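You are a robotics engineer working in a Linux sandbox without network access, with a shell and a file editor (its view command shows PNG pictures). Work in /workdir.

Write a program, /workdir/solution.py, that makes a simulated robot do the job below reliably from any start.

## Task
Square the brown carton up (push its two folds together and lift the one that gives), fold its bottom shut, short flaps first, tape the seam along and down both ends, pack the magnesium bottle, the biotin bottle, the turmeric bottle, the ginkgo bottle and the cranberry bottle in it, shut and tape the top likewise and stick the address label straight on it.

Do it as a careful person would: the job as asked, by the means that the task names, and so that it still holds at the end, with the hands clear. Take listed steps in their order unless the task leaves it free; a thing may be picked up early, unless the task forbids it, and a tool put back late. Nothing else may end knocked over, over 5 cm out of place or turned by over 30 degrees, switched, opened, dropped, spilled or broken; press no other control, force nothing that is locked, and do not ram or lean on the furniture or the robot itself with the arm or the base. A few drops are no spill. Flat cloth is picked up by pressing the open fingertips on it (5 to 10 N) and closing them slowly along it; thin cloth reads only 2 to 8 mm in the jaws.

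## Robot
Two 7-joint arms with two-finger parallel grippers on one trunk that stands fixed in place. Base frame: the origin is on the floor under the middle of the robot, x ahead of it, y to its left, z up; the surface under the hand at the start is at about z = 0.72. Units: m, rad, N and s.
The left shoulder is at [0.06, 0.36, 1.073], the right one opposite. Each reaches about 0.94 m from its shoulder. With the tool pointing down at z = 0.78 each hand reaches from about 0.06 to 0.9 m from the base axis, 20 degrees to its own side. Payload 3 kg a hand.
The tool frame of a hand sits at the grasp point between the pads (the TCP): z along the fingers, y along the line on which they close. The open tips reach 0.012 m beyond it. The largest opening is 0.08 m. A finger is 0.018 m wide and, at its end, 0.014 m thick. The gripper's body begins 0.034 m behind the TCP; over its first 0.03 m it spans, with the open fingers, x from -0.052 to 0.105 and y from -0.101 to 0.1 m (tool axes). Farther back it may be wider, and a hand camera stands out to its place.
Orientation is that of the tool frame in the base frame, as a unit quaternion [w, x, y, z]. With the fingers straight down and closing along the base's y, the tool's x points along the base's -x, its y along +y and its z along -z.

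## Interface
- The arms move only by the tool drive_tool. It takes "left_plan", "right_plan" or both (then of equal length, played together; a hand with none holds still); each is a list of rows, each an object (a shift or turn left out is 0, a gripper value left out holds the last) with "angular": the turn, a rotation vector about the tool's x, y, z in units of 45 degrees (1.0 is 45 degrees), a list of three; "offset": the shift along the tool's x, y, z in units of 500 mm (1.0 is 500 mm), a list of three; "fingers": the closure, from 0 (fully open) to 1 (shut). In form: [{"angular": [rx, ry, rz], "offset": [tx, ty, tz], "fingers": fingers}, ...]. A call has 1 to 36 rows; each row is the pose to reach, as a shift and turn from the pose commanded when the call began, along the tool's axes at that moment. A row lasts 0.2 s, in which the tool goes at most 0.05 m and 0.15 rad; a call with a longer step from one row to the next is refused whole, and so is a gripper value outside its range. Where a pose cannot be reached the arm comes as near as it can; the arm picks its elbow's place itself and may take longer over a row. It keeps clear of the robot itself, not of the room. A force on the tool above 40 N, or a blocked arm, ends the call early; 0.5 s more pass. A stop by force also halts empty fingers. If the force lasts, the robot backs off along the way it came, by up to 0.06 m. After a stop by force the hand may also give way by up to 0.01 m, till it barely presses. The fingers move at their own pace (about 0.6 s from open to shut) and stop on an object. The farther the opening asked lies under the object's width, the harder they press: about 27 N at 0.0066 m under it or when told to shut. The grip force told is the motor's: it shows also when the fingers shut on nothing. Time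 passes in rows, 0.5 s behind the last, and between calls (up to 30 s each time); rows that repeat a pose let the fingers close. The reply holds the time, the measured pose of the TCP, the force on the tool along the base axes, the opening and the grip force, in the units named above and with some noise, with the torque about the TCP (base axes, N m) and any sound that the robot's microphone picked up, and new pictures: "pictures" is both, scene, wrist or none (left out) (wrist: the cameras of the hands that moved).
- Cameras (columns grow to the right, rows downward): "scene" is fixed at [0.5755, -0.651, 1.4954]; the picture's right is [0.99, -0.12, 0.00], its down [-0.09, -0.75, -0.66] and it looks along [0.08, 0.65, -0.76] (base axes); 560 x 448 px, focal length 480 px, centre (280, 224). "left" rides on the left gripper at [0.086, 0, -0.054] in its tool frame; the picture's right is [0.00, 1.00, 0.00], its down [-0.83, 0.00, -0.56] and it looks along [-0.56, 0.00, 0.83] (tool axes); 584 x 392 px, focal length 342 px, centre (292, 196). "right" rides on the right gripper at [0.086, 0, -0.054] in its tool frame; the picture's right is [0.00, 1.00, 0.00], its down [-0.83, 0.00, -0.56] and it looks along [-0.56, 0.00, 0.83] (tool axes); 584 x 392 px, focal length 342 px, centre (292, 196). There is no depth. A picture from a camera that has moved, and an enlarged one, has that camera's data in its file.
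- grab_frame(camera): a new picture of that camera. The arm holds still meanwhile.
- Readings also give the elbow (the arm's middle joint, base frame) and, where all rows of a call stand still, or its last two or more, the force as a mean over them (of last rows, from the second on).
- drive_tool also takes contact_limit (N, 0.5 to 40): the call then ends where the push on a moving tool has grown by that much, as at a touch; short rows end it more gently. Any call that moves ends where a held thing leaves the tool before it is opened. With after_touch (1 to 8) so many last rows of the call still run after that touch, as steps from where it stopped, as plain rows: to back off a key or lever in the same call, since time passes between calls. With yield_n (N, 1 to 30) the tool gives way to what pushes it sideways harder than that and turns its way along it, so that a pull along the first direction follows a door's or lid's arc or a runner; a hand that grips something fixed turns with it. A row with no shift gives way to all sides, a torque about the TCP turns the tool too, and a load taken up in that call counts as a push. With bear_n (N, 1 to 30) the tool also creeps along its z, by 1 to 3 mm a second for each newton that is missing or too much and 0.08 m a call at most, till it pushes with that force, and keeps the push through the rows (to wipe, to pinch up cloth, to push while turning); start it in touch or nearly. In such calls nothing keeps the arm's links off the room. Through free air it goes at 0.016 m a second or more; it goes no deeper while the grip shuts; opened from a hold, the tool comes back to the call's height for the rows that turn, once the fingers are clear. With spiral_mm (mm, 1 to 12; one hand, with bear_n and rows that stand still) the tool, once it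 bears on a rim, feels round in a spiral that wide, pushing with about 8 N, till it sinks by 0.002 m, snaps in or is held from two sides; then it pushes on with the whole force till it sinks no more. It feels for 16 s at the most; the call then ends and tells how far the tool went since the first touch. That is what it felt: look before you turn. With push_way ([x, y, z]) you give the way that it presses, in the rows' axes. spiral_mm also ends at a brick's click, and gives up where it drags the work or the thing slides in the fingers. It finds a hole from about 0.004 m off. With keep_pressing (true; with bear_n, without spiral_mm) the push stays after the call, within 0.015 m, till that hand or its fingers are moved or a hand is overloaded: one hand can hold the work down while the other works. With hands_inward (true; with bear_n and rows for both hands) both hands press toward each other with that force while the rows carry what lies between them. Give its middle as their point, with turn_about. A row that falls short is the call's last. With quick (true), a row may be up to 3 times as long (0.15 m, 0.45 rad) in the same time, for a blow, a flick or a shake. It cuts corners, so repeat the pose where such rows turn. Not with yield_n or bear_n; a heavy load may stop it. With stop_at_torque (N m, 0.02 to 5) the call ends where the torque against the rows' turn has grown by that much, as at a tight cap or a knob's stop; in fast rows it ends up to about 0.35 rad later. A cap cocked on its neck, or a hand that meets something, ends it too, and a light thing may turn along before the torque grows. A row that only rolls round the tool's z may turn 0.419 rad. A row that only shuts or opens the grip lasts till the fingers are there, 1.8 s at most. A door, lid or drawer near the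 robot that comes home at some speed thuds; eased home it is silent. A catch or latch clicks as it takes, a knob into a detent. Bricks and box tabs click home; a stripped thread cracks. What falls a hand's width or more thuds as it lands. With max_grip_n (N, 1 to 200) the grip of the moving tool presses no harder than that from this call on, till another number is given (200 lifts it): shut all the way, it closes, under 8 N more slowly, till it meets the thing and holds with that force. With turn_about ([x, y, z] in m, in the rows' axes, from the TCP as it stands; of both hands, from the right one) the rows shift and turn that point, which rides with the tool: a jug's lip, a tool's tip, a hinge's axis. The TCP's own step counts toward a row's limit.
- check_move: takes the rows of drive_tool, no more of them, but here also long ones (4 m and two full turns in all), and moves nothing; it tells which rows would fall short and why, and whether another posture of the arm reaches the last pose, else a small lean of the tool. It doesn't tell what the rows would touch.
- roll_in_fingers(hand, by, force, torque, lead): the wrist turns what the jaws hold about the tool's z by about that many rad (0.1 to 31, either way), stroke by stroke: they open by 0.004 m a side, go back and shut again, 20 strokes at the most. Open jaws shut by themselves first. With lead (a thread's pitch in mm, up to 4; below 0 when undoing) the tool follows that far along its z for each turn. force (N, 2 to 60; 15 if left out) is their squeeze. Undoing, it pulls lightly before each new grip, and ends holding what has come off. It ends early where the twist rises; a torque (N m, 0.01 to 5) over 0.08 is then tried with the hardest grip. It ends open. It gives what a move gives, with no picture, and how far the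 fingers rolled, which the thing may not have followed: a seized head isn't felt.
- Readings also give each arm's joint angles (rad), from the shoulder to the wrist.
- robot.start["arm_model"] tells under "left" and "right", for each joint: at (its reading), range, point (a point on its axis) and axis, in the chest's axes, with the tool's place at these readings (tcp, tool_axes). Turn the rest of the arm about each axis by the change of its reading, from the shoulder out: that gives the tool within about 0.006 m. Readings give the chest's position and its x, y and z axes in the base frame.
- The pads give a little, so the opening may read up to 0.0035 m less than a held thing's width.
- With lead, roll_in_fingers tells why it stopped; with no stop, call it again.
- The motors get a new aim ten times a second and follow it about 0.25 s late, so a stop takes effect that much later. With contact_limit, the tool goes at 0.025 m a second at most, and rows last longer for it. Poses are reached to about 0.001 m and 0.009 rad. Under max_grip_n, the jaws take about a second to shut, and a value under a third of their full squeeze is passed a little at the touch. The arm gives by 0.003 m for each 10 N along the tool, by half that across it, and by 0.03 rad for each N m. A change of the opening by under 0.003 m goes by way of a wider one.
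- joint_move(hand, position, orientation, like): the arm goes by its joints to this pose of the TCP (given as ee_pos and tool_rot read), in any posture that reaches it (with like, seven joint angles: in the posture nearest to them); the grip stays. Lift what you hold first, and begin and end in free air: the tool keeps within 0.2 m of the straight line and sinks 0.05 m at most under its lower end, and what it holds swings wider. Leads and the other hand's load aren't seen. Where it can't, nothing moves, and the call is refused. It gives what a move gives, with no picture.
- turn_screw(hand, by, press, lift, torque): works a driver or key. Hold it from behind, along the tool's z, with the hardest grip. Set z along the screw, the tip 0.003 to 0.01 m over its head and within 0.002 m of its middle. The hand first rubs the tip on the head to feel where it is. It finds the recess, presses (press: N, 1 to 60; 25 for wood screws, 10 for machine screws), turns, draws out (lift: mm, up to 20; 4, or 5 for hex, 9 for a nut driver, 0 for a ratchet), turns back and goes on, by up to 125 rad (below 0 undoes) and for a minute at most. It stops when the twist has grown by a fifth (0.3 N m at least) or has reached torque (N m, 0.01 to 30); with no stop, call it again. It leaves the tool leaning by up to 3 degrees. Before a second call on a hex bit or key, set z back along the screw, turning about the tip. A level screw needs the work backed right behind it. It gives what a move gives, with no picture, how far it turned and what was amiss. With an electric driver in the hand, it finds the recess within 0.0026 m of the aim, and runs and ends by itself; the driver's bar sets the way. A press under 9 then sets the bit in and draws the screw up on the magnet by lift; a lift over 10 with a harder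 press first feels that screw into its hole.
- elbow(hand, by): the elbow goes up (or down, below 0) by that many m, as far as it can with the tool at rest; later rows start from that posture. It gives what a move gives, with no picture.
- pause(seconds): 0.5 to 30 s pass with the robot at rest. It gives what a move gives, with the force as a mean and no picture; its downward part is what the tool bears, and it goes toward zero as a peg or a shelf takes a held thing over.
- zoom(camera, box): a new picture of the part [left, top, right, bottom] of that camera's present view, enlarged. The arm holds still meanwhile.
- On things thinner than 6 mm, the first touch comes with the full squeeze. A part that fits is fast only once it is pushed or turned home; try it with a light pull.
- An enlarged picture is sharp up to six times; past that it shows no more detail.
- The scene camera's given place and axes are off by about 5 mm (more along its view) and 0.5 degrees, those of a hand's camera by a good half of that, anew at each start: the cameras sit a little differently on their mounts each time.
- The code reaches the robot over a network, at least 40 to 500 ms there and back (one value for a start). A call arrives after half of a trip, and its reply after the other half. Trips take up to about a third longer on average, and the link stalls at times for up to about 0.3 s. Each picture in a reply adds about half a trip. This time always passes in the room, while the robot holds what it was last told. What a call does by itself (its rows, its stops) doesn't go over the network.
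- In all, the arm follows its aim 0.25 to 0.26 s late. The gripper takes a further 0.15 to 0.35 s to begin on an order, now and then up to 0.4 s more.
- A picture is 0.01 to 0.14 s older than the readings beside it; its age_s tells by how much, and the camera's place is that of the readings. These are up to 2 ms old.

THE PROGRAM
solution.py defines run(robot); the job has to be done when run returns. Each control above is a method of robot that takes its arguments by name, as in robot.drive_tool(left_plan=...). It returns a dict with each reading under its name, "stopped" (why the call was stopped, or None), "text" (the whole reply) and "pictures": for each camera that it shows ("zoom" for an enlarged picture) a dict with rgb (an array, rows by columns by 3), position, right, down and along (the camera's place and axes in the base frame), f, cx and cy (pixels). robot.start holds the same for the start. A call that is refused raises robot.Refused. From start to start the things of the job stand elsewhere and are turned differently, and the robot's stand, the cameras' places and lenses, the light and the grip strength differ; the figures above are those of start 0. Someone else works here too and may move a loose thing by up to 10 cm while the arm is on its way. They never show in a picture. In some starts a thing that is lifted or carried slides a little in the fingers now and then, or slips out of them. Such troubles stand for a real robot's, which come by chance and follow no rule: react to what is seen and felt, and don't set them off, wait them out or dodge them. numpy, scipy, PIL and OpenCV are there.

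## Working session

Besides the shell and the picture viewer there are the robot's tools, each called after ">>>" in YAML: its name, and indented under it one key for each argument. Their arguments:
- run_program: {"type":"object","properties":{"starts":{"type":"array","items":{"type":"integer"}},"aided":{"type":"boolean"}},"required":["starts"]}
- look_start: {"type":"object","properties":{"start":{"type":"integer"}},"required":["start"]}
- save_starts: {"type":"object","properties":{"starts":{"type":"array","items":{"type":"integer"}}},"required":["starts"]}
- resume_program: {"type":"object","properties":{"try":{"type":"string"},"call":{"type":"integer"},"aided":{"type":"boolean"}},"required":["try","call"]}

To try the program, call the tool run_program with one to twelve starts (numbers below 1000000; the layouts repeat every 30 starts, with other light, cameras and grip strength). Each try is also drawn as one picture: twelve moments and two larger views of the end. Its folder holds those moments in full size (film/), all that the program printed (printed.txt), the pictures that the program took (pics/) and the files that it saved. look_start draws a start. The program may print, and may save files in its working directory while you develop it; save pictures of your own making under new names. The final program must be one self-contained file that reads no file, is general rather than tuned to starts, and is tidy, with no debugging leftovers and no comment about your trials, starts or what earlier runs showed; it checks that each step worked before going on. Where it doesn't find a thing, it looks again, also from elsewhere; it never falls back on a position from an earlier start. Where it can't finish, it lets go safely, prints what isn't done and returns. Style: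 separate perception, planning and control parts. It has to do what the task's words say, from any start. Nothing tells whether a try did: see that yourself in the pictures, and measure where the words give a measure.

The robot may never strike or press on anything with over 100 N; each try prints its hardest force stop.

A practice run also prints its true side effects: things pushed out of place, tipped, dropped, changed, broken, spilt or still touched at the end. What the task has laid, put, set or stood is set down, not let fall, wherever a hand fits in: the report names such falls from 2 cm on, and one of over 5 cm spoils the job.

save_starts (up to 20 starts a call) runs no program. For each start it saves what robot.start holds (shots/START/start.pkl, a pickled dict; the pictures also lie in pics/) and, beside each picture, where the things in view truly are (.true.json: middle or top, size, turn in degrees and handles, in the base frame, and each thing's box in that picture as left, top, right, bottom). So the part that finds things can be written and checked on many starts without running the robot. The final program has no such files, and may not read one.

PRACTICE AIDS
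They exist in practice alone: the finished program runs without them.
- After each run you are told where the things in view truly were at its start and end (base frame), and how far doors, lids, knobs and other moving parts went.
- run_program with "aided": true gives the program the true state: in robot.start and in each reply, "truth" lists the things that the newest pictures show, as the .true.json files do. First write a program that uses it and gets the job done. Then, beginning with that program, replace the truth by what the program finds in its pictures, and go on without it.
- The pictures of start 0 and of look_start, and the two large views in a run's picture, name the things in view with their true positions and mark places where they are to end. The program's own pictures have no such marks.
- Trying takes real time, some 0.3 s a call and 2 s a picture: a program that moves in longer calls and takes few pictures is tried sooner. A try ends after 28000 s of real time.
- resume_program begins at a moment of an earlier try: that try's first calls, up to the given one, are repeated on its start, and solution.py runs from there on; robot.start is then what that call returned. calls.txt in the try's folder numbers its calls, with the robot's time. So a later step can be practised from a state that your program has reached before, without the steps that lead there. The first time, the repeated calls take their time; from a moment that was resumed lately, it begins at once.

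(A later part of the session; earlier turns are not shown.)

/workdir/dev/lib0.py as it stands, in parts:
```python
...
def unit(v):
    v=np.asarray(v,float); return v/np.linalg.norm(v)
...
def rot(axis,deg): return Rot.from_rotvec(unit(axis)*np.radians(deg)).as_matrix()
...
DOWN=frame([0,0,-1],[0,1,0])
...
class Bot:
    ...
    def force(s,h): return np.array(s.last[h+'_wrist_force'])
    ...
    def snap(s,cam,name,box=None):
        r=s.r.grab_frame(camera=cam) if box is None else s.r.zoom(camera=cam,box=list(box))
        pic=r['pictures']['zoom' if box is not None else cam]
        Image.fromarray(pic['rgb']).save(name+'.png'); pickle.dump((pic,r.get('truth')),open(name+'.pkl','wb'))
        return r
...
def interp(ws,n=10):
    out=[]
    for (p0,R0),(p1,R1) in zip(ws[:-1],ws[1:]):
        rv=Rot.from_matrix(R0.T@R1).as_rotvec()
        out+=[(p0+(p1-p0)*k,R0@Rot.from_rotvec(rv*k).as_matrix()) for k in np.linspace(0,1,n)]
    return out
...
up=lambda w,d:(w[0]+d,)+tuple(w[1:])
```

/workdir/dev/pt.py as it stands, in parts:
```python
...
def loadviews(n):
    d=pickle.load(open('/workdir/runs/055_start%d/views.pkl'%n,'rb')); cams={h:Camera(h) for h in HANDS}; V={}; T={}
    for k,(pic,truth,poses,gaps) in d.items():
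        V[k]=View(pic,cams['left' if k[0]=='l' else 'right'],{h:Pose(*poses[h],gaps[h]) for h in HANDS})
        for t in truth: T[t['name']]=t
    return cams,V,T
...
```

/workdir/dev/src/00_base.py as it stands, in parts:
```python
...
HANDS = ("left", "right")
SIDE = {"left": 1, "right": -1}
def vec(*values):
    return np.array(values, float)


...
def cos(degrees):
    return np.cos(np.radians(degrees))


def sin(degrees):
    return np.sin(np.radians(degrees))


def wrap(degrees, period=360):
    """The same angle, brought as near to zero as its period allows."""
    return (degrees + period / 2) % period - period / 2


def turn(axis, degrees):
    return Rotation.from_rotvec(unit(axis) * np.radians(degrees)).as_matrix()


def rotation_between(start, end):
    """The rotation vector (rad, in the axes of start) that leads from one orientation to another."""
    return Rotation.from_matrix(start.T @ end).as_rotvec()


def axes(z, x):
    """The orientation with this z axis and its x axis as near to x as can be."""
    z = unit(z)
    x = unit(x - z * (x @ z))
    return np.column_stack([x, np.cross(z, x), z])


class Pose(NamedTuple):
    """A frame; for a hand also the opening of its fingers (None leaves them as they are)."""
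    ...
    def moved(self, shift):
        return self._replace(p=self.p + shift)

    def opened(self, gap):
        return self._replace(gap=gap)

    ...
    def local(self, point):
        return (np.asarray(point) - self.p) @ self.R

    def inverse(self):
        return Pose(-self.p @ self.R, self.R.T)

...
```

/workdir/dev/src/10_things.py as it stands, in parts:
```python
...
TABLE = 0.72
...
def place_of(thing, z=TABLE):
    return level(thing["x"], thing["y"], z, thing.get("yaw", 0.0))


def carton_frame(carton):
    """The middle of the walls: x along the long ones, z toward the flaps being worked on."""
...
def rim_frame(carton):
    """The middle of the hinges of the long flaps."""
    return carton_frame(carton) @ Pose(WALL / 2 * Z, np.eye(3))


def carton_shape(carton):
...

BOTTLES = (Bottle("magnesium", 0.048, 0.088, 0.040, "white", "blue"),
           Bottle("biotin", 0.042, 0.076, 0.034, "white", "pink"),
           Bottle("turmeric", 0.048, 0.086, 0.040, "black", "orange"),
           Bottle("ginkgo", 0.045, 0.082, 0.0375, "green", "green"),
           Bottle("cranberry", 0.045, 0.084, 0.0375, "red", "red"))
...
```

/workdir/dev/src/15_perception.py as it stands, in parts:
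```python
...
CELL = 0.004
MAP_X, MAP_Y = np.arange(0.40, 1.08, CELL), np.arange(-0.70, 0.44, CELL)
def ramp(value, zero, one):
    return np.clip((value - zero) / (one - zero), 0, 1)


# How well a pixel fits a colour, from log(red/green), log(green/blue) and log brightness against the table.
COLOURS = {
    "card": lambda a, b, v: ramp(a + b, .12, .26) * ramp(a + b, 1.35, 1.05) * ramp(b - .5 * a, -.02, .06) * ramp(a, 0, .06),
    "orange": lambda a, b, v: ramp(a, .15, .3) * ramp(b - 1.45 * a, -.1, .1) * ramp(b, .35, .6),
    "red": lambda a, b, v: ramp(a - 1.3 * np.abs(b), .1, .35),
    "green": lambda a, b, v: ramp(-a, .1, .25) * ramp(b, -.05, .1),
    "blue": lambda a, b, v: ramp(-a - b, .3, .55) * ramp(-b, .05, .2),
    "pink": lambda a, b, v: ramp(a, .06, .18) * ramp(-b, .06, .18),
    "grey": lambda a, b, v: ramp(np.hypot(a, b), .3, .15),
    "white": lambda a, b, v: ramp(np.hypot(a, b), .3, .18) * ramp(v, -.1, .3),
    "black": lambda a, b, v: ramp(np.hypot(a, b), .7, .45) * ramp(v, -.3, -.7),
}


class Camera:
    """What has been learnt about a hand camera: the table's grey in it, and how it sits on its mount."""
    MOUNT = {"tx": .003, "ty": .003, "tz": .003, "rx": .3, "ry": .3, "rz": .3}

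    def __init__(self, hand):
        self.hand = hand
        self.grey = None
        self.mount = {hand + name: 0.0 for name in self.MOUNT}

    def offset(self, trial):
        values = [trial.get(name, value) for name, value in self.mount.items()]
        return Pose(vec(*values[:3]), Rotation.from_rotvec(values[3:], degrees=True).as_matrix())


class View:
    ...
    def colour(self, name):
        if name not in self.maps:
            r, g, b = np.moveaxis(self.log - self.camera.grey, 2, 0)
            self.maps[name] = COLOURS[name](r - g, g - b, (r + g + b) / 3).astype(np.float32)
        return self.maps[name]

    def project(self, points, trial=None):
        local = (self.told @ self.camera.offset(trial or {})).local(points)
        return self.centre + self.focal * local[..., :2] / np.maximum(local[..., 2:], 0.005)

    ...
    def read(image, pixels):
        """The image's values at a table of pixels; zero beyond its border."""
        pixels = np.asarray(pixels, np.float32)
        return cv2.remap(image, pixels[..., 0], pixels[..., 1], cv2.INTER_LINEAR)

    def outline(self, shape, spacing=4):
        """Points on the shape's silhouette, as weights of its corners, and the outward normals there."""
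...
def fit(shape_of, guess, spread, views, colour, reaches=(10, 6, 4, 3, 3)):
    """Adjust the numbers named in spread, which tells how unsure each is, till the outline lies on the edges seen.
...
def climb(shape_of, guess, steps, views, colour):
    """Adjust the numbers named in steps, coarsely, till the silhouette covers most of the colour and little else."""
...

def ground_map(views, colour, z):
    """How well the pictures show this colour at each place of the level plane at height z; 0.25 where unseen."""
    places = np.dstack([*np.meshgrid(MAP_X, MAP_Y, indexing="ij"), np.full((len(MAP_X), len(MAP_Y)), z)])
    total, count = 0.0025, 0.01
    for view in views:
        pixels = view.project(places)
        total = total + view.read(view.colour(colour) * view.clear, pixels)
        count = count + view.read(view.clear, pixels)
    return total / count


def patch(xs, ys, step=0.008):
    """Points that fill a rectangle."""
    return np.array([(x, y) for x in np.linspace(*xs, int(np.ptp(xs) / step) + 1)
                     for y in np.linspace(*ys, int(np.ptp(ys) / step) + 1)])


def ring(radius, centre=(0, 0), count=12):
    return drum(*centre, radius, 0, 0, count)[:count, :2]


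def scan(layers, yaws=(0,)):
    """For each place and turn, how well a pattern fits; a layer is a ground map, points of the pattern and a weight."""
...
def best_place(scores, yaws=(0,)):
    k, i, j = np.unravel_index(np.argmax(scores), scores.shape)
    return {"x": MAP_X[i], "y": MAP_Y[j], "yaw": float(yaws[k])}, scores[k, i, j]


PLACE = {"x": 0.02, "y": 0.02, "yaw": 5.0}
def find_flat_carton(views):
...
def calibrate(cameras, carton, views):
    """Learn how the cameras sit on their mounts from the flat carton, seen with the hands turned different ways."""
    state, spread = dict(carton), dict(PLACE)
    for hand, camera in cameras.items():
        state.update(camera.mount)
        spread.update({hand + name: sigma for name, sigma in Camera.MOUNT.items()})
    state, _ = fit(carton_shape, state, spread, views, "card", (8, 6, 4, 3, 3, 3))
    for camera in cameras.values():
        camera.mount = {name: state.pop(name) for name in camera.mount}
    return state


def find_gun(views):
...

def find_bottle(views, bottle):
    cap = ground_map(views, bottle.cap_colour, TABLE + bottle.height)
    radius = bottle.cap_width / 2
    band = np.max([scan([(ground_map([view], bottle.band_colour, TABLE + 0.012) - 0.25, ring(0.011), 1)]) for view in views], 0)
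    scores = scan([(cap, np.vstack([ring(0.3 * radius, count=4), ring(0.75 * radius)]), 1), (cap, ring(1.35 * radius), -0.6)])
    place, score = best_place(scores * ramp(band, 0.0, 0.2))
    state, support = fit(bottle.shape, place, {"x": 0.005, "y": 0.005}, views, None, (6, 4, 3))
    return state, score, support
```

```bash
cd /workdir; python3 - <<'EOF'
p='dev/src/15_perception.py'; s=open(p).read()
a=s.index('COLOURS = {'); b=s.index('class Camera')
s=s[:a]+'''COLOURS = {
    "card": lambda a, b, v: ramp(a + b, .15, .33) * ramp(a + b, 1.35, 1.05) * ramp(b - .5 * a, -.02, .06) * ramp(a, 0, .06),
    "tape": lambda a, b, v: ramp(a, .12, .22) * ramp(b - 1.45 * a, .0, .12) * ramp(b, .35, .55),
    "red": lambda a, b, v: ramp(a - 1.3 * np.abs(b), .1, .35),
    "green": lambda a, b, v: ramp(-a, .05, .18) * ramp(b, 0, .12),
    "blue": lambda a, b, v: ramp(-a - b, .12, .3) * ramp(-b, .06, .15),
    "pink": lambda a, b, v: ramp(a, .06, .18) * ramp(-b, .01, .08) * ramp(a, .8, .55),
    "grey": lambda a, b, v: ramp(np.hypot(a, b), .18, .1),
    "pale": lambda a, b, v: ramp(np.hypot(a, b), .18, .1) * ramp(v, -1.2, .3),
    "white": lambda a, b, v: ramp(np.hypot(a, b), .3, .18) * ramp(v, -.1, .3),
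    "black": lambda a, b, v: ramp(np.hypot(a, b), .22, .12) * ramp(v, -.5, -.9),
}


'''+s[b:]
a=s.index('def ground_map'); b=s.index('def patch')
s=s[:a]+'''def ground_map(views, colour, z, nearer=0.0):
    """How well the pictures show this colour at each place of the level plane at height z; 0.25 where unseen.

    With nearer, each place is looked at so much closer to the camera, on the face of what may stand there.
    """
    places = np.dstack([*np.meshgrid(MAP_X, MAP_Y, indexing="ij"), np.full((len(MAP_X), len(MAP_Y)), z)])
    total, count = 0.0025, 0.01
    for view in views:
        toward = (view.told.p - places) * (X + Y)
        pixels = view.project(places + nearer * toward / (np.linalg.norm(toward, axis=2, keepdims=True) + 1e-6))
        total = total + view.read(view.colour(colour) * view.clear, pixels)
        count = count + view.read(view.clear, pixels)
    return total / count


'''+s[b:]
a=s.index('def find_bottle')
s=s[:a]+'''def snap(shape_of, state, views):
    """The place nearby at which the shape's outline meets the clearest edges, and how clear they are."""
    shape, shifts = shape_of(state), patch((-0.014, 0.014), (-0.014, 0.014), 0.002) @ np.eye(2, 3)
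    contrasts = [np.zeros((len(shifts), 5))]
    for view in views:
        weights, normals = view.outline(shape)
        if len(weights):
            pixels = view.project(weights @ np.vstack(shape) + shifts[:, None])
            step = view.read(view.log, pixels + 1.5 * normals) - view.read(view.log, pixels - 1.5 * normals)
            contrasts.append(np.tanh(np.linalg.norm(step, axis=2) / 0.25))
    clarity = np.hstack(contrasts).mean(1)
    dx, dy, _ = shifts[np.argmax(clarity)]
    return {**state, "x": state["x"] + dx, "y": state["y"] + dy}, clarity.max()


def find_bottle(views, bottle):
    """Colours tell where the bottle may stand; its outline tells at which of these places it does."""
    radius = bottle.cap_width / 2
    top = ground_map(views, bottle.cap_colour, TABLE + bottle.height)
    cap = scan([(top, np.vstack([ring(0.3 * radius, count=4), ring(0.7 * radius)]), 1)])[0]
    alone = ramp(scan([(top, ring(1.5 * radius), 1)])[0], 2.0, 0.0)
    band = scan([(ground_map(views, bottle.band_colour, TABLE + z, bottle.width / 2), ring(0.007, count=4), 1 / 3)
                 for z in (0.017, 0.027, 0.037)])[0]
    hopes, found = cap * alone * band, []
    for _ in range(5):
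        place, _ = best_place(hopes[None])
        hopes[np.ix_(np.abs(MAP_X - place["x"]) < 0.025, np.abs(MAP_Y - place["y"]) < 0.025)] = 0
        place, clarity = snap(bottle.shape, place, views)
        cell = np.argmin(np.abs(MAP_X - place["x"])), np.argmin(np.abs(MAP_Y - place["y"]))
        found.append((clarity * ramp(cap[cell], 0.25, 0.55) * ramp(band[cell], 0.03, 0.3), place))
    score, place = max(found, key=lambda entry: entry[0])
    state, support = fit(bottle.shape, place, {"x": 0.005, "y": 0.005}, views, None, (4, 3))
    return state, score, support, sorted(f[0] for f in found)[-2]

'''
open(p,'w').write(s)
p='dev/src/10_things.py'; s=open(p).read()
s=s.replace('"white", "blue"','"pale", "blue"').replace('"white", "pink"','"pale", "pink"').replace('"black", "orange"','"black", "card"')
open(p,'w').write(s)
EOF
cat > dev/t1.py <<'EOF'
exec(open('/workdir/dev/pt.py').read())
E={}
for n in range(30,42):
    cams,V,T=loadviews(n)
    c=calibrate(cams,find_flat_carton([V['l1'],V['r1']]),[V[k] for k in ('l1','r1','l2','r2')])
    for vs in (('l1','l3'),('l4',),('l1',),('l1','l2','l3','r1','r2')):
      for b in BOTTLES:
        s,sc,su,s2=find_bottle([V[k] for k in vs],b); t=T[b.name+' bottle']['centre']; e=np.hypot(s['x']-t[0],s['y']-t[1])*1000
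        vis=max(V[k].read(V[k].clear,V[k].project(np.vstack(b.shape(dict(x=t[0],y=t[1]))))[None]).mean() for k in vs)
        if e>4: print(n,vs,b.name,'err %.0f sc %.2f su %.2f s2 %.2f vis %.2f'%(e,sc,su,s2,vis))
        elif vis>0.9: E.setdefault((vs,b.name),[]).append((e,sc,su,s2))
for k,v in E.items(): v=np.array(v); print(k,len(v),'err %.1f/%.1f sc min %.2f sup min %.2f second max %.2f'%(v[:,0].mean(),v[:,0].max(),v[:,1].min(),v[:,2].min(),v[:,3].max()))
EOF
time python3 dev/t1.py
```

```text
31 ('l4',) turmeric err 5 sc 0.81 su 0.74 s2 0.00 vis 1.00
31 ('l4',) ginkgo err 5 sc 0.75 su 0.85 s2 0.00 vis 1.00
31 ('l1',) turmeric err 5 sc 0.80 su 0.77 s2 0.00 vis 1.00
31 ('l1',) ginkgo err 5 sc 0.76 su 0.85 s2 0.00 vis 1.00
31 ('l1',) cranberry err 11 sc 0.79 su 0.65 s2 0.00 vis 1.00
33 ('l4',) cranberry err 5 sc 0.80 su 0.90 s2 0.66 vis 0.81
34 ('l4',) cranberry err 5 sc 0.36 su 0.89 s2 0.00 vis 0.58
34 ('l1',) ginkgo err 5 sc 0.81 su 0.85 s2 0.00 vis 1.00
34 ('l1',) cranberry err 6 sc 0.85 su 0.91 s2 0.63 vis 1.00
36 ('l4',) ginkgo err 4 sc 0.87 su 0.95 s2 0.00 vis 1.00
36 ('l1',) ginkgo err 6 sc 0.86 su 0.89 s2 0.00 vis 1.00
37 ('l4',) turmeric err 4 sc 0.84 su 0.86 s2 0.00 vis 1.00
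38 ('l4',) ginkgo err 4 sc 0.85 su 0.93 s2 0.00 vis 1.00
39 ('l4',) cranberry err 5 sc 0.82 su 0.85 s2 0.67 vis 1.00
39 ('l1',) cranberry err 6 sc 0.82 su 0.91 s2 0.63 vis 1.00
40 ('l4',) ginkgo err 5 sc 0.85 su 0.80 s2 0.00 vis 1.00
41 ('l1',) ginkgo err 4 sc 0.79 su 0.77 s2 0.00 vis 1.00
(('l1', 'l3'), 'magnesium') 12 err 1.1/2.4 sc min 0.70 sup min 0.70 second max 0.59
(('l1', 'l3'), 'biotin') 12 err 1.5/2.9 sc min 0.70 sup min 0.72 second max 0.45
(('l1', 'l3'), 'turmeric') 12 err 1.8/3.1 sc min 0.84 sup min 0.74 second max 0.02
(('l1', 'l3'), 'ginkgo') 12 err 1.4/2.3 sc min 0.72 sup min 0.68 second max 0.51
(('l1', 'l3'), 'cranberry') 12 err 1.6/2.9 sc min 0.75 sup min 0.71 second max 0.00
(('l4',), 'magnesium') 12 err 1.0/2.1 sc min 0.60 sup min 0.79 second max 0.58
(('l4',), 'biotin') 12 err 1.4/2.8 sc min 0.63 sup min 0.70 second max 0.36
(('l4',), 'turmeric') 10 err 2.1/3.8 sc min 0.81 sup min 0.74 second max 0.09
(('l4',), 'ginkgo') 8 err 2.3/3.5 sc min 0.71 sup min 0.72 second max 0.00
(('l4',), 'cranberry') 9 err 2.4/4.0 sc min 0.73 sup min 0.78 second max 0.65
(('l1',), 'magnesium') 12 err 1.2/2.6 sc min 0.68 sup min 0.71 second max 0.67
(('l1',), 'biotin') 12 err 2.0/3.9 sc min 0.68 sup min 0.62 second max 0.62
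(('l1',), 'turmeric') 11 err 2.4/3.6 sc min 0.82 sup min 0.78 second max 0.00
(('l1',), 'ginkgo') 8 err 3.2/4.0 sc min 0.72 sup min 0.76 second max 0.00
(('l1',), 'cranberry') 9 err 2.5/3.9 sc min 0.45 sup min 0.73 second max 0.71
(('l1', 'l2', 'l3', 'r1', 'r2'), 'magnesium') 12 err 1.6/2.4 sc min 0.75 sup min 0.73 second max 0.60
(('l1', 'l2', 'l3', 'r1', 'r2'), 'biotin') 12 err 1.5/2.9 sc min 0.68 sup min 0.65 second max 0.51
(('l1', 'l2', 'l3', 'r1', 'r2'), 'turmeric') 12 err 1.5/2.4 sc min 0.86 sup min 0.83 second max 0.59
(('l1', 'l2', 'l3', 'r1', 'r2'), 'ginkgo') 12 err 1.4/2.3 sc min 0.74 sup min 0.64 second max 0.58
(('l1', 'l2', 'l3', 'r1', 'r2'), 'cranberry') 12 err 1.5/2.5 sc min 0.78 sup min 0.72 second max 0.51
real	0m25.704s
user	0m24.942s
sys	0m0.350s
```

```bash
cd /workdir; python3 - <<'EOF'
p='dev/src/15_perception.py'; s=open(p).read()
s=s.replace('''    state, support = fit(bottle.shape, place, {"x": 0.005, "y": 0.005}, views, None, (4, 3))
    return state, score, support, sorted(f[0] for f in found)[-2]
''','''    state, support = fit(bottle.shape, place, {"x": 0.005, "y": 0.005}, views, None, (4, 3))
    return state if score > 0.35 and support > 0.5 else None


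def find_table_edge(views):
    """The x of the table's front edge, from pictures taken above the table."""
    pale = ground_map(views, "pale", TABLE)[:, np.abs(MAP_Y) < 0.4]
    rise = pale[3:] + pale[2:-1] - pale[1:-2] - pale[:-3]
    return MAP_X[1 + np.argmax(np.clip(rise, -0.3, 0.3).mean(1))] + CELL / 2


def track_carton(views, guesses):
    """The carton's state, sought from each of the guesses in turn, and how well the pictures bear it out."""
    best, best_support = None, 0.0
    for guess in guesses:
        steps, spread = {"x": 0.016, "y": 0.016, "yaw": 6.0}, {**PLACE, "corner": 4.0}
        if guess["stance"] == LYING:
            steps["corner"] = 8.0
        elif guess["stance"] != ON_END:
            steps.update(dict.fromkeys(FLAPS, 16.0))
            spread.update(dict.fromkeys(FLAPS, 6.0))
        state, support = fit(carton_shape, climb(carton_shape, guess, steps, views, "card"), spread, views, "card")
        if support > best_support:
            best, best_support = state, support
        if support > 0.8:
            break
    return best, best_support


def share_of(views, colour, points, facing):
    """The share of these points of a surface that show the colour, in the view that shows it best."""
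    shares = [0.0]
    for view in views:
        pixels = view.project(points)[None]
        seen = view.read(view.clear, pixels) > 0.99
        if unit(view.told.p - points.mean(0)) @ facing > 0.12 and seen.mean() > 0.5:
            shares.append(np.mean(view.read(view.colour(colour), pixels)[seen] > 0.4))
    return max(shares)


def bare_parts_of_seam(views, carton):
    """Which of the seam and its two ends show no tape."""
    rim = rim_frame(carton)
    parts = {"along the seam": (np.insert(patch((-0.1, 0.1), (-0.01, 0.01), 0.01), 2, CARD / 2, axis=1), Z)}
    for name, end in (("down the far end", 1), ("down the near end", -1)):
        wall = np.insert(patch((-0.01, 0.01), (-0.034, -0.01), 0.005), 0, end * (END_WALL + CARD / 2), axis=1)
        parts[name] = (wall, end * X)
    return [name for name, (points, facing) in parts.items()
            if share_of(views, "tape", rim.point(points), rim.R @ facing) < 0.8]
''')
s=s.replace('''    state, spread = dict(carton), dict(PLACE)
''','''    state, spread = {**carton, "lift": 0.0}, {**PLACE, "lift": 0.003}
''').replace('''    state, _ = fit(carton_shape, state, spread, views, "card", (8, 6, 4, 3, 3, 3))
''','''    state, _ = fit(lambda trial: [panel + trial["lift"] * Z for panel in carton_shape(trial)],
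                   state, spread, views, "card", (8, 6, 4, 3, 3, 3))
''').replace('''        camera.mount = {name: state.pop(name) for name in camera.mount}
    return state
''','''        camera.mount = {name: state[name] for name in camera.mount}
    return {name: state[name] for name in carton}
''')
open(p,'w').write(s)
EOF
cat > dev/src/20_planning.py <<'EOF'
# ======================================================================================== planning
# These functions only compute poses of the hands. Most work in a frame of the carton.

HIGH = 1.12
SHOULDER = {hand: vec(0.06, 0.36 * SIDE[hand]) for hand in HANDS}
CAMERA_IN_TOOL = Pose(vec(0.086, 0, -0.054), axes(vec(-0.56, 0, 0.83), Y))
ROLLER_IN_TOOL, ROLLER_RADIUS = vec(-0.1875, -0.031, 0.003), 0.012
GUN_GRIP = Pose(vec(-0.045, -0.017, 0.032), DOWN)

# Arm postures, as joint angles, for the kinds of work.
POSTURES = {
    "down": {"left": (0.3, 0.4, 0.2, 1.8, 0.0, 1.0, 0.5), "right": (0.0, 0.5, 0.0, 1.7, 0.0, 1.0, 0.0)},
    "from the side": {"left": (0.08, 0.46, 0.17, 1.82, 1.38, 1.12, 0.94), "right": (-0.65, 0.51, 0.53, 1.82, 0.99, 1.34, 0.93)},
    "against the sides": {"left": (0.04, 0.66, 0.41, 1.99, 1.78, 0.97, 0.0), "right": (-0.67, 0.64, 0.63, 2.17, 1.27, 1.1, 0.07)},
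    "across": {"left": (0.46, 0.77, 0.43, 1.27, -0.32, 1.17, -0.66), "right": (-0.3, 0.7, 0.3, 1.6, 0.2, 1.0, -1.5)},
    "level pinch": {"left": (1.13, 1.08, 0.05, 1.74, -1.98, 1.49, 1.27)},
    "upright pinch": {"left": (0.86, 0.77, 0.08, 1.86, -2.18, 1.31, -0.45)},
    "forward": {"left": (0.04, 0.8, 0.24, 1.6, -2.0, 0.4, 0.4)},
}


def pointing(heading, dip):
    """Fingers level at this heading, then dipped; the hand's camera is on top, and ahead once they point down."""
    return turn(Z, heading) @ turn(Y, dip) @ axes(X, Z)


def from_side(hand, dip):
    return pointing(-90 * SIDE[hand], dip)


def tip_at(point, R, gap=None, edge=0.0):
    """The pose that puts the fingers' end at a point: its edge on the camera's side (1) or the other one (-1)."""
    return Pose(point - R @ vec(0.009 * edge, 0, 0.012), R, gap)


def looking(eye, target):
    """The pose in which the hand's camera is at eye and looks at the target, with the fingers beyond it."""
    along = unit(target - eye)
    return (Pose(eye, axes(along, np.cross(Z, along))) @ CAMERA_IN_TOOL.inverse()).opened(0.08)


def carton_viewpoints(carton):
    middle = carton_frame(carton).p
    height = 1.19 if carton["stance"] == UPSIDE_DOWN else 1.15
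    return {hand: looking(vec(middle[0] - 0.22, middle[1] + 0.22 * SIDE[hand], height), middle) for hand in HANDS}


def within(frame, path):
    return [frame @ pose for pose in path]


def half_turned(carton):
    """The same standing carton, described from its other end."""
    flaps = dict(zip(FLAPS, (carton[name] for name in FLAPS[2:] + FLAPS[:2])))
    return {**carton, **flaps, "yaw": wrap(carton["yaw"] + 180)}


def astray(thing, goal, reach, angle):
    return np.hypot(thing["x"] - goal["x"], thing["y"] - goal["y"]) > reach or abs(wrap(thing["yaw"] - goal["yaw"])) > angle


def carry_frames(carton, goal, lift=0.0, count=12):
    """Frames of the carton on its way to the goal frame, its lowest corner so far above the table."""
    start = carton_frame(carton)
    corners, spin = start.local(np.vstack(carton_shape(carton))), rotation_between(start.R, goal.R)
    frames = []
    for k in np.linspace(0, 1, count + 1):
        frame = Pose(start.p + k * (goal.p - start.p), start.R @ Rotation.from_rotvec(k * spin).as_matrix())
        frames.append(frame.moved((TABLE + lift - frame.point(corners)[:, 2].min()) * Z))
    return frames + [goal]


# ------------------------------------------------------------------------------- room on the table

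def flat_spot(table_edge, bottles):
    """Where the flat carton is squared up: its bottom flaps out over the table's edge, clear of the bottles."""
    x = table_edge + 0.083
    nearest = min([place["y"] for place in bottles.values() if place["x"] < x + 0.17], default=1.0)
    return {"x": x, "y": min(-0.1, nearest - 0.215), "yaw": 0.0}


def in_the_way(place):
    """Whether a bottle stands where the carton will be handled, or too far off to be packed from there."""
    return place["y"] < 0.06 or np.linalg.norm(vec(place["x"], place["y"]) - SHOULDER["left"]) > 0.81


def bottle_spot(others, bare, table_edge):
    """A place on the bare table, to the left of the carton, that is well away from the other bottles."""
    x, y = np.meshgrid(MAP_X, MAP_Y, indexing="ij")
    room = np.min([np.hypot(x - place["x"], y - place["y"]) for place in others] + [np.full(x.shape, 0.1)], axis=0)
    fitting = (x > table_edge + 0.05) & (np.hypot(x - SHOULDER["left"][0], y - SHOULDER["left"][1]) < 0.77) & (np.abs(y - 0.19) < 0.085)
    return best_place((fitting * (room + 0.05 * bare))[None])[0]


def gun_spot(gun, carton, goal):
    """The nearest place at which the tape gun is clear of the flat carton's way and of the fingers at its fold."""
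    outline = np.vstack([ring(GUN_ROLL_RADIUS, GUN_ROLL, 24), patch((-0.155, 0), (0.0, 0.0))]) @ np.eye(2, 3)
    frames = [place_of({name: carton[name] + k * (goal[name] - carton[name]) for name in goal}) for k in (0.4, 0.6, 0.8, 1)]

    def clear(place):
        for frame in frames:
            x, y, _ = frame.local(place_of(place).point(outline)).T
            if np.any((np.abs(x) < 0.14) & (y > -0.265) | (np.abs(x) < 0.04) & (y > -0.3)):
                return False
        return True

    shifts = sorted(patch((0, 0.08), (-0.08, 0), 0.005), key=np.linalg.norm)
    places = [{**gun, "x": gun["x"] + dx, "y": gun["y"] + dy} for dx, dy in shifts]
    return next((place for place in places if clear(place)), places[-1])


# ------------------------------------------------------------------------------------ squaring up
# In the place of the lying carton: the middle of the wall on the table, z from the table's top.

def left_fold_pose(y, z, lean):
    return tip_at(vec(0, y, z), pointing(-90, 90 - lean), 0.0, 1)


def right_fold_pose(y, z, lean):
    return tip_at(vec(0, y, z), pointing(90, 90 - lean), 0.0, 1)


def folds_at(corner, left_fold, force):
    """The fingertips at both folds with the carton opened so far, squeezing with about this force."""
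    lean = np.interp(corner, (20, 50), (7, 28))
    height = max(0.0037, 0.018 * sin(lean) + 0.0015)
    left = left_fold - 0.5 * (height - 0.0037) * cos(corner) / sin(corner) - 0.0006 * force
    right = left_fold - LENGTH - WIDTH * cos(corner) + 0.0006 * force
    return left_fold_pose(left, height, lean), right_fold_pose(right, 0.0075 + WIDTH * sin(corner), 10)


def overbend_pose(corner):
    """The right fingertip on the rising wall."""
    radius, sag = np.interp(corner, (90, 110), (WIDTH, 0.135)), np.interp(corner, (90, 110), (0.015, 0))
    return right_fold_pose(-LENGTH / 2 - radius * cos(corner) - CARD * sin(corner),
                           CARD + radius * sin(corner) - CARD * cos(corner) - sag, 0)


LYING_PINCH = Pose(vec(-0.112, -0.034, 0.002), axes(X, Y))


# --------------------------------------------------------------------------------------- the flaps
# In the rim's frame.

def on_flap(angle, radius, wall, proud=CARD):
    """How far out from the middle and how high a point of a flap's outer face is."""
    return wall - radius * sin(angle) + proud * cos(angle), radius * cos(angle) + proud * sin(angle)


def pinch_fold(hand, deep):
    """Fold a short flap down with one finger and, holding it, draw the far long flap over it with the other.

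    The carton stands across, and the frame's x points to that long flap. The light carton stays where it is because
    the long flap is squeezed toward the finger that presses. A deep fold needs the flap to lean inward already.
    Gives the ways in, down, shut and out.
    """
    side = SIDE[hand]
    inset = 0.092 if deep else 0.056

    def pose(out, z, roll=30, gap=0.08):
        R = turn(Y, -roll) @ from_side(hand, 14)
        return tip_at(vec(SIDE_WALL - inset, side * out, z), R, gap, -1).moved((gap / 2 + 0.014) * vec(cos(roll), 0, sin(roll)))

    arc = [on_flap(angle, 0.033, END_WALL) for angle in np.linspace(0, 90, 10)]
    out, low = END_WALL - 0.033, -0.0095
    if deep:
        stages = [(30, 0.076), (30, 0.072), (30, 0.068), (30, 0.064), (30, 0.06), (29, 0.056), (28, 0.052), (26, 0.048),
                  (24, 0.044)] + [(roll, 0.04) for roll in range(21, -1, -3)]
    else:
        stages = [(30, gap) for gap in np.arange(0.076, 0.015, -0.004)]
    shut = [pose(out, low, *stage) for stage in stages + stages[-2:2:-1]]
    return ([pose(arc[0][0] + back, arc[0][1] - SHORT_DROP) for back in (0.05, 0.015)],
            [pose(y, z - SHORT_DROP) for y, z in arc] + [pose(out, low)], shut,
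            [pose(out, 0.008, gap=0.064), pose(END_WALL + 0.04, 0.008, gap=0.064)])


def long_flap_push(hand, angle):
    """Both fingertips of a hand against a standing long flap."""
    out, z = on_flap(angle, 0.048, SIDE_WALL)
    return tip_at(vec(0, SIDE[hand] * (out + 0.018 * max(0, sin(30 - angle))), z), from_side(hand, 30), 0.07, -1)


def long_flap_spread(hand, angle):
    """The shut fingers inside a long flap that is bent outward so far."""
    side = SIDE[hand]
    R = pointing(90 * side, 90 + np.interp(angle, (40, 70), (15, 0)))
    return tip_at(vec(0, side * (WIDTH / 2 + 0.058 * sin(angle)), 0.058 * cos(angle)), R, 0.0, np.clip((90 - angle) / 17, -1, 1))


def long_flap_lift(hand, angle, x, gap):
    """The fingertips under a long flap that lies spread, and behind it as it is brought up and over."""
    R = from_side(hand, np.interp(angle, (-90, 0, 60), (20, 25, 35)))
    normal = vec(0, SIDE[hand] * cos(angle), sin(angle))
    out, z = on_flap(angle, 0.055, SIDE_WALL, CARD + 0.009 * abs(R[:, 0] @ normal))
    return tip_at(vec(x, SIDE[hand] * out, z), R, gap)


def short_flap_push(hand, end, angle, gap, radius):
    """The hand's finger behind the short flap at the far (1) or near (-1) end."""
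    out, z = on_flap(angle, np.interp(angle, (30, 90), (0.06, radius)), END_WALL)
    return tip_at(vec(end * out + max(gap / 2, 0.014), SIDE[hand] * 0.04, z - SHORT_DROP), from_side(hand, 40), gap, -1)


def seam_hold(x, y, z):
    """The left hand astride the seam, a finger on each long flap."""
    return tip_at(vec(x, y, z), pointing(180, 110), 0.08, 1)


def seam_sweep(angle):
    """The left hand bringing the left long flap down with its left finger, to end astride the seam."""
    out, z = on_flap(angle, np.interp(angle, (0, 90), (0.055, 0.037)), SIDE_WALL)
    return seam_hold(-0.05, out - 0.04, z)


def side_hold(z):
    """The left hand on the left long flap, out of the tape's way."""
    return tip_at(vec(0, 0.058, z), from_side("left", 25), 0.08, -1)


def side_squeeze(hand, clearance):
    """In the frame of the carton upside down: fingertips on a long wall, placed for tipping it over."""
    point = vec(-0.06, SIDE[hand] * (WIDTH / 2 + CARD + clearance), 0.029)
    return tip_at(point, turn(Y, -40) @ from_side(hand, 12), 0.04, 1)


# ------------------------------------------------------------------------------------------ taping
# In the frame of the lid's middle, seen in its plane of x and z.

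def gun_pose(x, z, slant):
    """The roller at this point, the gun hanging straight down or slanted with its handle away from the robot."""
    R = turn(Y, slant) @ np.column_stack([Z, X, Y])
    return Pose(vec(x, 0, z) - R @ ROLLER_IN_TOOL, R)


class TapePoint(NamedTuple):
    """The roller's middle, the direction (from x toward z) in which the carton bears it, the gun's slant, the force."""
    x: float
    z: float
    bearing: float
    slant: float
    force: float

    @property
    def normal(self):
        return vec(cos(self.bearing), 0, sin(self.bearing))

    @property
    def give(self):
        """How far the arm yields there for each newton."""
        lever = np.linalg.norm(np.cross(gun_pose(0, 0, self.slant).p, self.normal))
        return 0.00025 + 0.022 * lever ** 2


def tape_path():
    """Up the far wall and onto the seam; then along the seam and down the near wall."""
    end, r, k = LENGTH / 2 + CARD, ROLLER_RADIUS, 0.004

    def corner(x, bearings, slant):
        return [TapePoint(x + (r + k) * cos(b), -k + (r + k) * sin(b), b, slant, 5.5) for b in bearings]

    first = ([TapePoint(end + r, z, 0, 0, 5.5) for z in (-0.048, -0.048, -0.048, -0.036, -0.024, -0.012, -k)]
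             + corner(end - k, (20, 40, 60, 80), 0) + [TapePoint(x, r, 90, 0, 7) for x in (0.098, 0.09, 0.075, 0.06, 0.045)])
    second = ([TapePoint(x, r, 90, np.interp(-x, (-0.045, 0.09), (0, 70)), 7) for x in np.linspace(0.045, -0.1, 9)]
              + corner(k - end, (100, 120, 140, 160, 180), 70)
              + [TapePoint(-end - r, z, 180, 70, 5.5) for z in (-0.01, -0.02, -0.03, -0.04, -0.05)])
    return first, second


# ------------------------------------------------------------------------------- bottles and label

# Places in the carton, in the order of packing: x, y, the hand's turn, and its lean away from the short flap.
PACKING = {"magnesium": (0.0, 0.0, -45, 0), "biotin": (0.05, -0.028, 0, 8), "turmeric": (0.05, 0.029, 0, 8),
           "ginkgo": (-0.05, -0.029, -180, 8), "cranberry": (-0.05, 0.029, -180, 8)}


def cap_grip(bottle, place, R):
    return Pose(vec(place["x"], place["y"], TABLE + bottle.height - 0.001), R)


def reaching(place):
    """How the left hand is turned to take a bottle from above; for a far one it points outward, camera up."""
    dx, dy = vec(place["x"], place["y"]) - SHOULDER["left"]
    distance = np.hypot(dx, dy)
    if distance < 0.78:
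        return DOWN
    return pointing(np.degrees(np.arctan2(dy, dx)), np.interp(distance, (0.78, 0.83, 0.87), (80, 68, 58)))


def label_hand(dip):
    """Fingers pointing ahead and dipped, one above the other."""
    return axes(vec(cos(dip), 0, -sin(dip)), Y)


def label_pinch(label):
    """The pads close on the label's free end, in a plane through the line where it leaves the feeder."""
    R = label_hand(32)
    bend = vec(0.038 - LABEL_LENGTH / 2, 0, 0)
    return place_of(label, label["z"]) @ Pose(bend - 0.034 * R[:, 2], R, 0.05)


def label_lay(slope, dip):
    """In the lid's frame: the label's far end rests on the lid and the label rises from there to the fingers."""
    R = label_hand(dip)
    return Pose(vec(0.06 - 0.075 * cos(slope), -0.03, 0.075 * sin(slope)) - 0.034 * R[:, 2], R)

EOF
python3 - <<'EOF'
exec(open('/workdir/dev/lib0.py').read()); old=dict(globals())
exec(open('/workdir/dev/pt.py').read())
o=old; rot=o['rot']
def d(a,b): print(np.abs(a-b).max().round(4),end=' ')
d(pointing(-90,83),rot(X,-7)@rot(Z,90)@DOWN); d(pointing(90,80),rot(X,10)@rot(Z,-90)@DOWN); d(from_side('left',30),o['RH']('left',30)); d(from_side('right',30),o['RH']('right',30))
d(pointing(180,110),o['RL'](180,110)); d(pointing(90,105),rot(X,-15)@o['RL'](-90,90)); d(pointing(-90,105),rot(X,15)@o['RL'](90,90))
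for g in (0,40,70): d(gun_pose(0,0,g).R,o['gunpose'](0*X,-X,g)[1]); d(gun_pose(0,0,g).p,o['gunpose'](0*X,-X,g)[0])
r=np.radians(30);t=np.radians(14);x=Z*np.cos(r)-X*np.sin(r); d(turn(Y,-30)@from_side('left',14),o['framex'](-Y*np.cos(t)-x*np.sin(t),x))
L=looking(vec(.45,0,1.15),vec(.7,0,.8)); print(L); print(o['campose'](vec(.45,0,1.15),vec(.7,0,.8)))
for n in range(30,42):
    cams,V,T=loadviews(n); c=calibrate(cams,find_flat_carton([V['l1'],V['r1']]),[V[k] for k in ('l1','r1','l2','r2')])
    e=find_table_edge([V['l2'],V['r2'],V['l3']]); B={b.name:find_bottle([V['l1'],V['l3']],b) for b in BOTTLES}; g=find_gun([V['r1'],V['r2']])
    er=[np.hypot(*(vec(s['x'],s['y'])-T[b.name+' bottle']['centre'][:2]))*1e3 for b in BOTTLES for s in [find_bottle([V['l4']],b)] if s]
    out={k:bottle_spot([q for j,q in B.items() if j!=k],scan([(ground_map([V['l1'],V['l3']],'grey',TABLE),np.vstack([ring(.02),ring(.05)]),1)])[0],e) for k,p in B.items() if in_the_way(p)}
    B.update(out); goal=flat_spot(e,B); gs=gun_spot(g,c,goal)
    print(n,'edge %.3f'%e,'err1 %.1f'%max(er),{k:(round(v['x'],3),round(v['y'],3)) for k,v in out.items()},'y %.3f'%goal['y'],'gun %.3f %.3f -> %.3f %.3f'%(g['x'],g['y'],gs['x']-g['x'],gs['y']-g['y']))
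EOF
```

```text
0.0 0.0 0.0 0.0 0.0 0.0 0.0 0.0 0.0 1.2856 0.241 1.8794 0.3524 0.0 Pose(p=array([0.537, 0.   , 1.098]), R=array([[-1.   ,  0.   ,  0.027],
       [ 0.   ,  1.   ,  0.   ],
       [-0.027,  0.   , -1.   ]]), gap=0.08)
(array([0.537, 0.   , 1.098]), array([[-1.   ,  0.   ,  0.023],
       [ 0.   ,  1.   ,  0.   ],
       [-0.023,  0.   , -1.   ]]))
30 edge 0.542 err1 1.2 {'cranberry': (np.float64(0.804), np.float64(0.272))} y -0.129 gun 0.792 -0.419 -> 0.005 0.000
31 edge 0.542 err1 12.0 {} y -0.100 gun 0.726 -0.407 -> 0.000 -0.030
32 edge 0.542 err1 2.4 {} y -0.153 gun 0.744 -0.422 -> 0.020 -0.045
33 edge 0.542 err1 3.4 {'cranberry': (np.float64(0.82), np.float64(0.272))} y -0.103 gun 0.843 -0.429 -> 0.000 0.000
34 edge 0.542 err1 3.9 {'cranberry': (np.float64(0.804), np.float64(0.164))} y -0.101 gun 0.774 -0.409 -> 0.000 -0.010
35 edge 0.542 err1 2.1 {} y -0.138 gun 0.752 -0.411 -> 0.020 -0.040
36 edge 0.542 err1 2.9 {} y -0.100 gun 0.739 -0.391 -> 0.015 -0.035
37 edge 0.542 err1 4.2 {} y -0.100 gun 0.806 -0.441 -> 0.000 0.000
38 edge 0.542 err1 2.5 {} y -0.126 gun 0.835 -0.398 -> 0.000 0.000
39 edge 0.542 err1 4.5 {'cranberry': (np.float64(0.596), np.float64(0.224))} y -0.100 gun 0.808 -0.402 -> 0.000 0.000
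40 edge 0.542 err1 3.6 {} y -0.100 gun 0.786 -0.417 -> 0.000 0.000
41 edge 0.546 err1 2.7 {'cranberry': (np.float64(0.804), np.float64(0.272))} y -0.151 gun 0.738 -0.409 -> 0.030 -0.060
```

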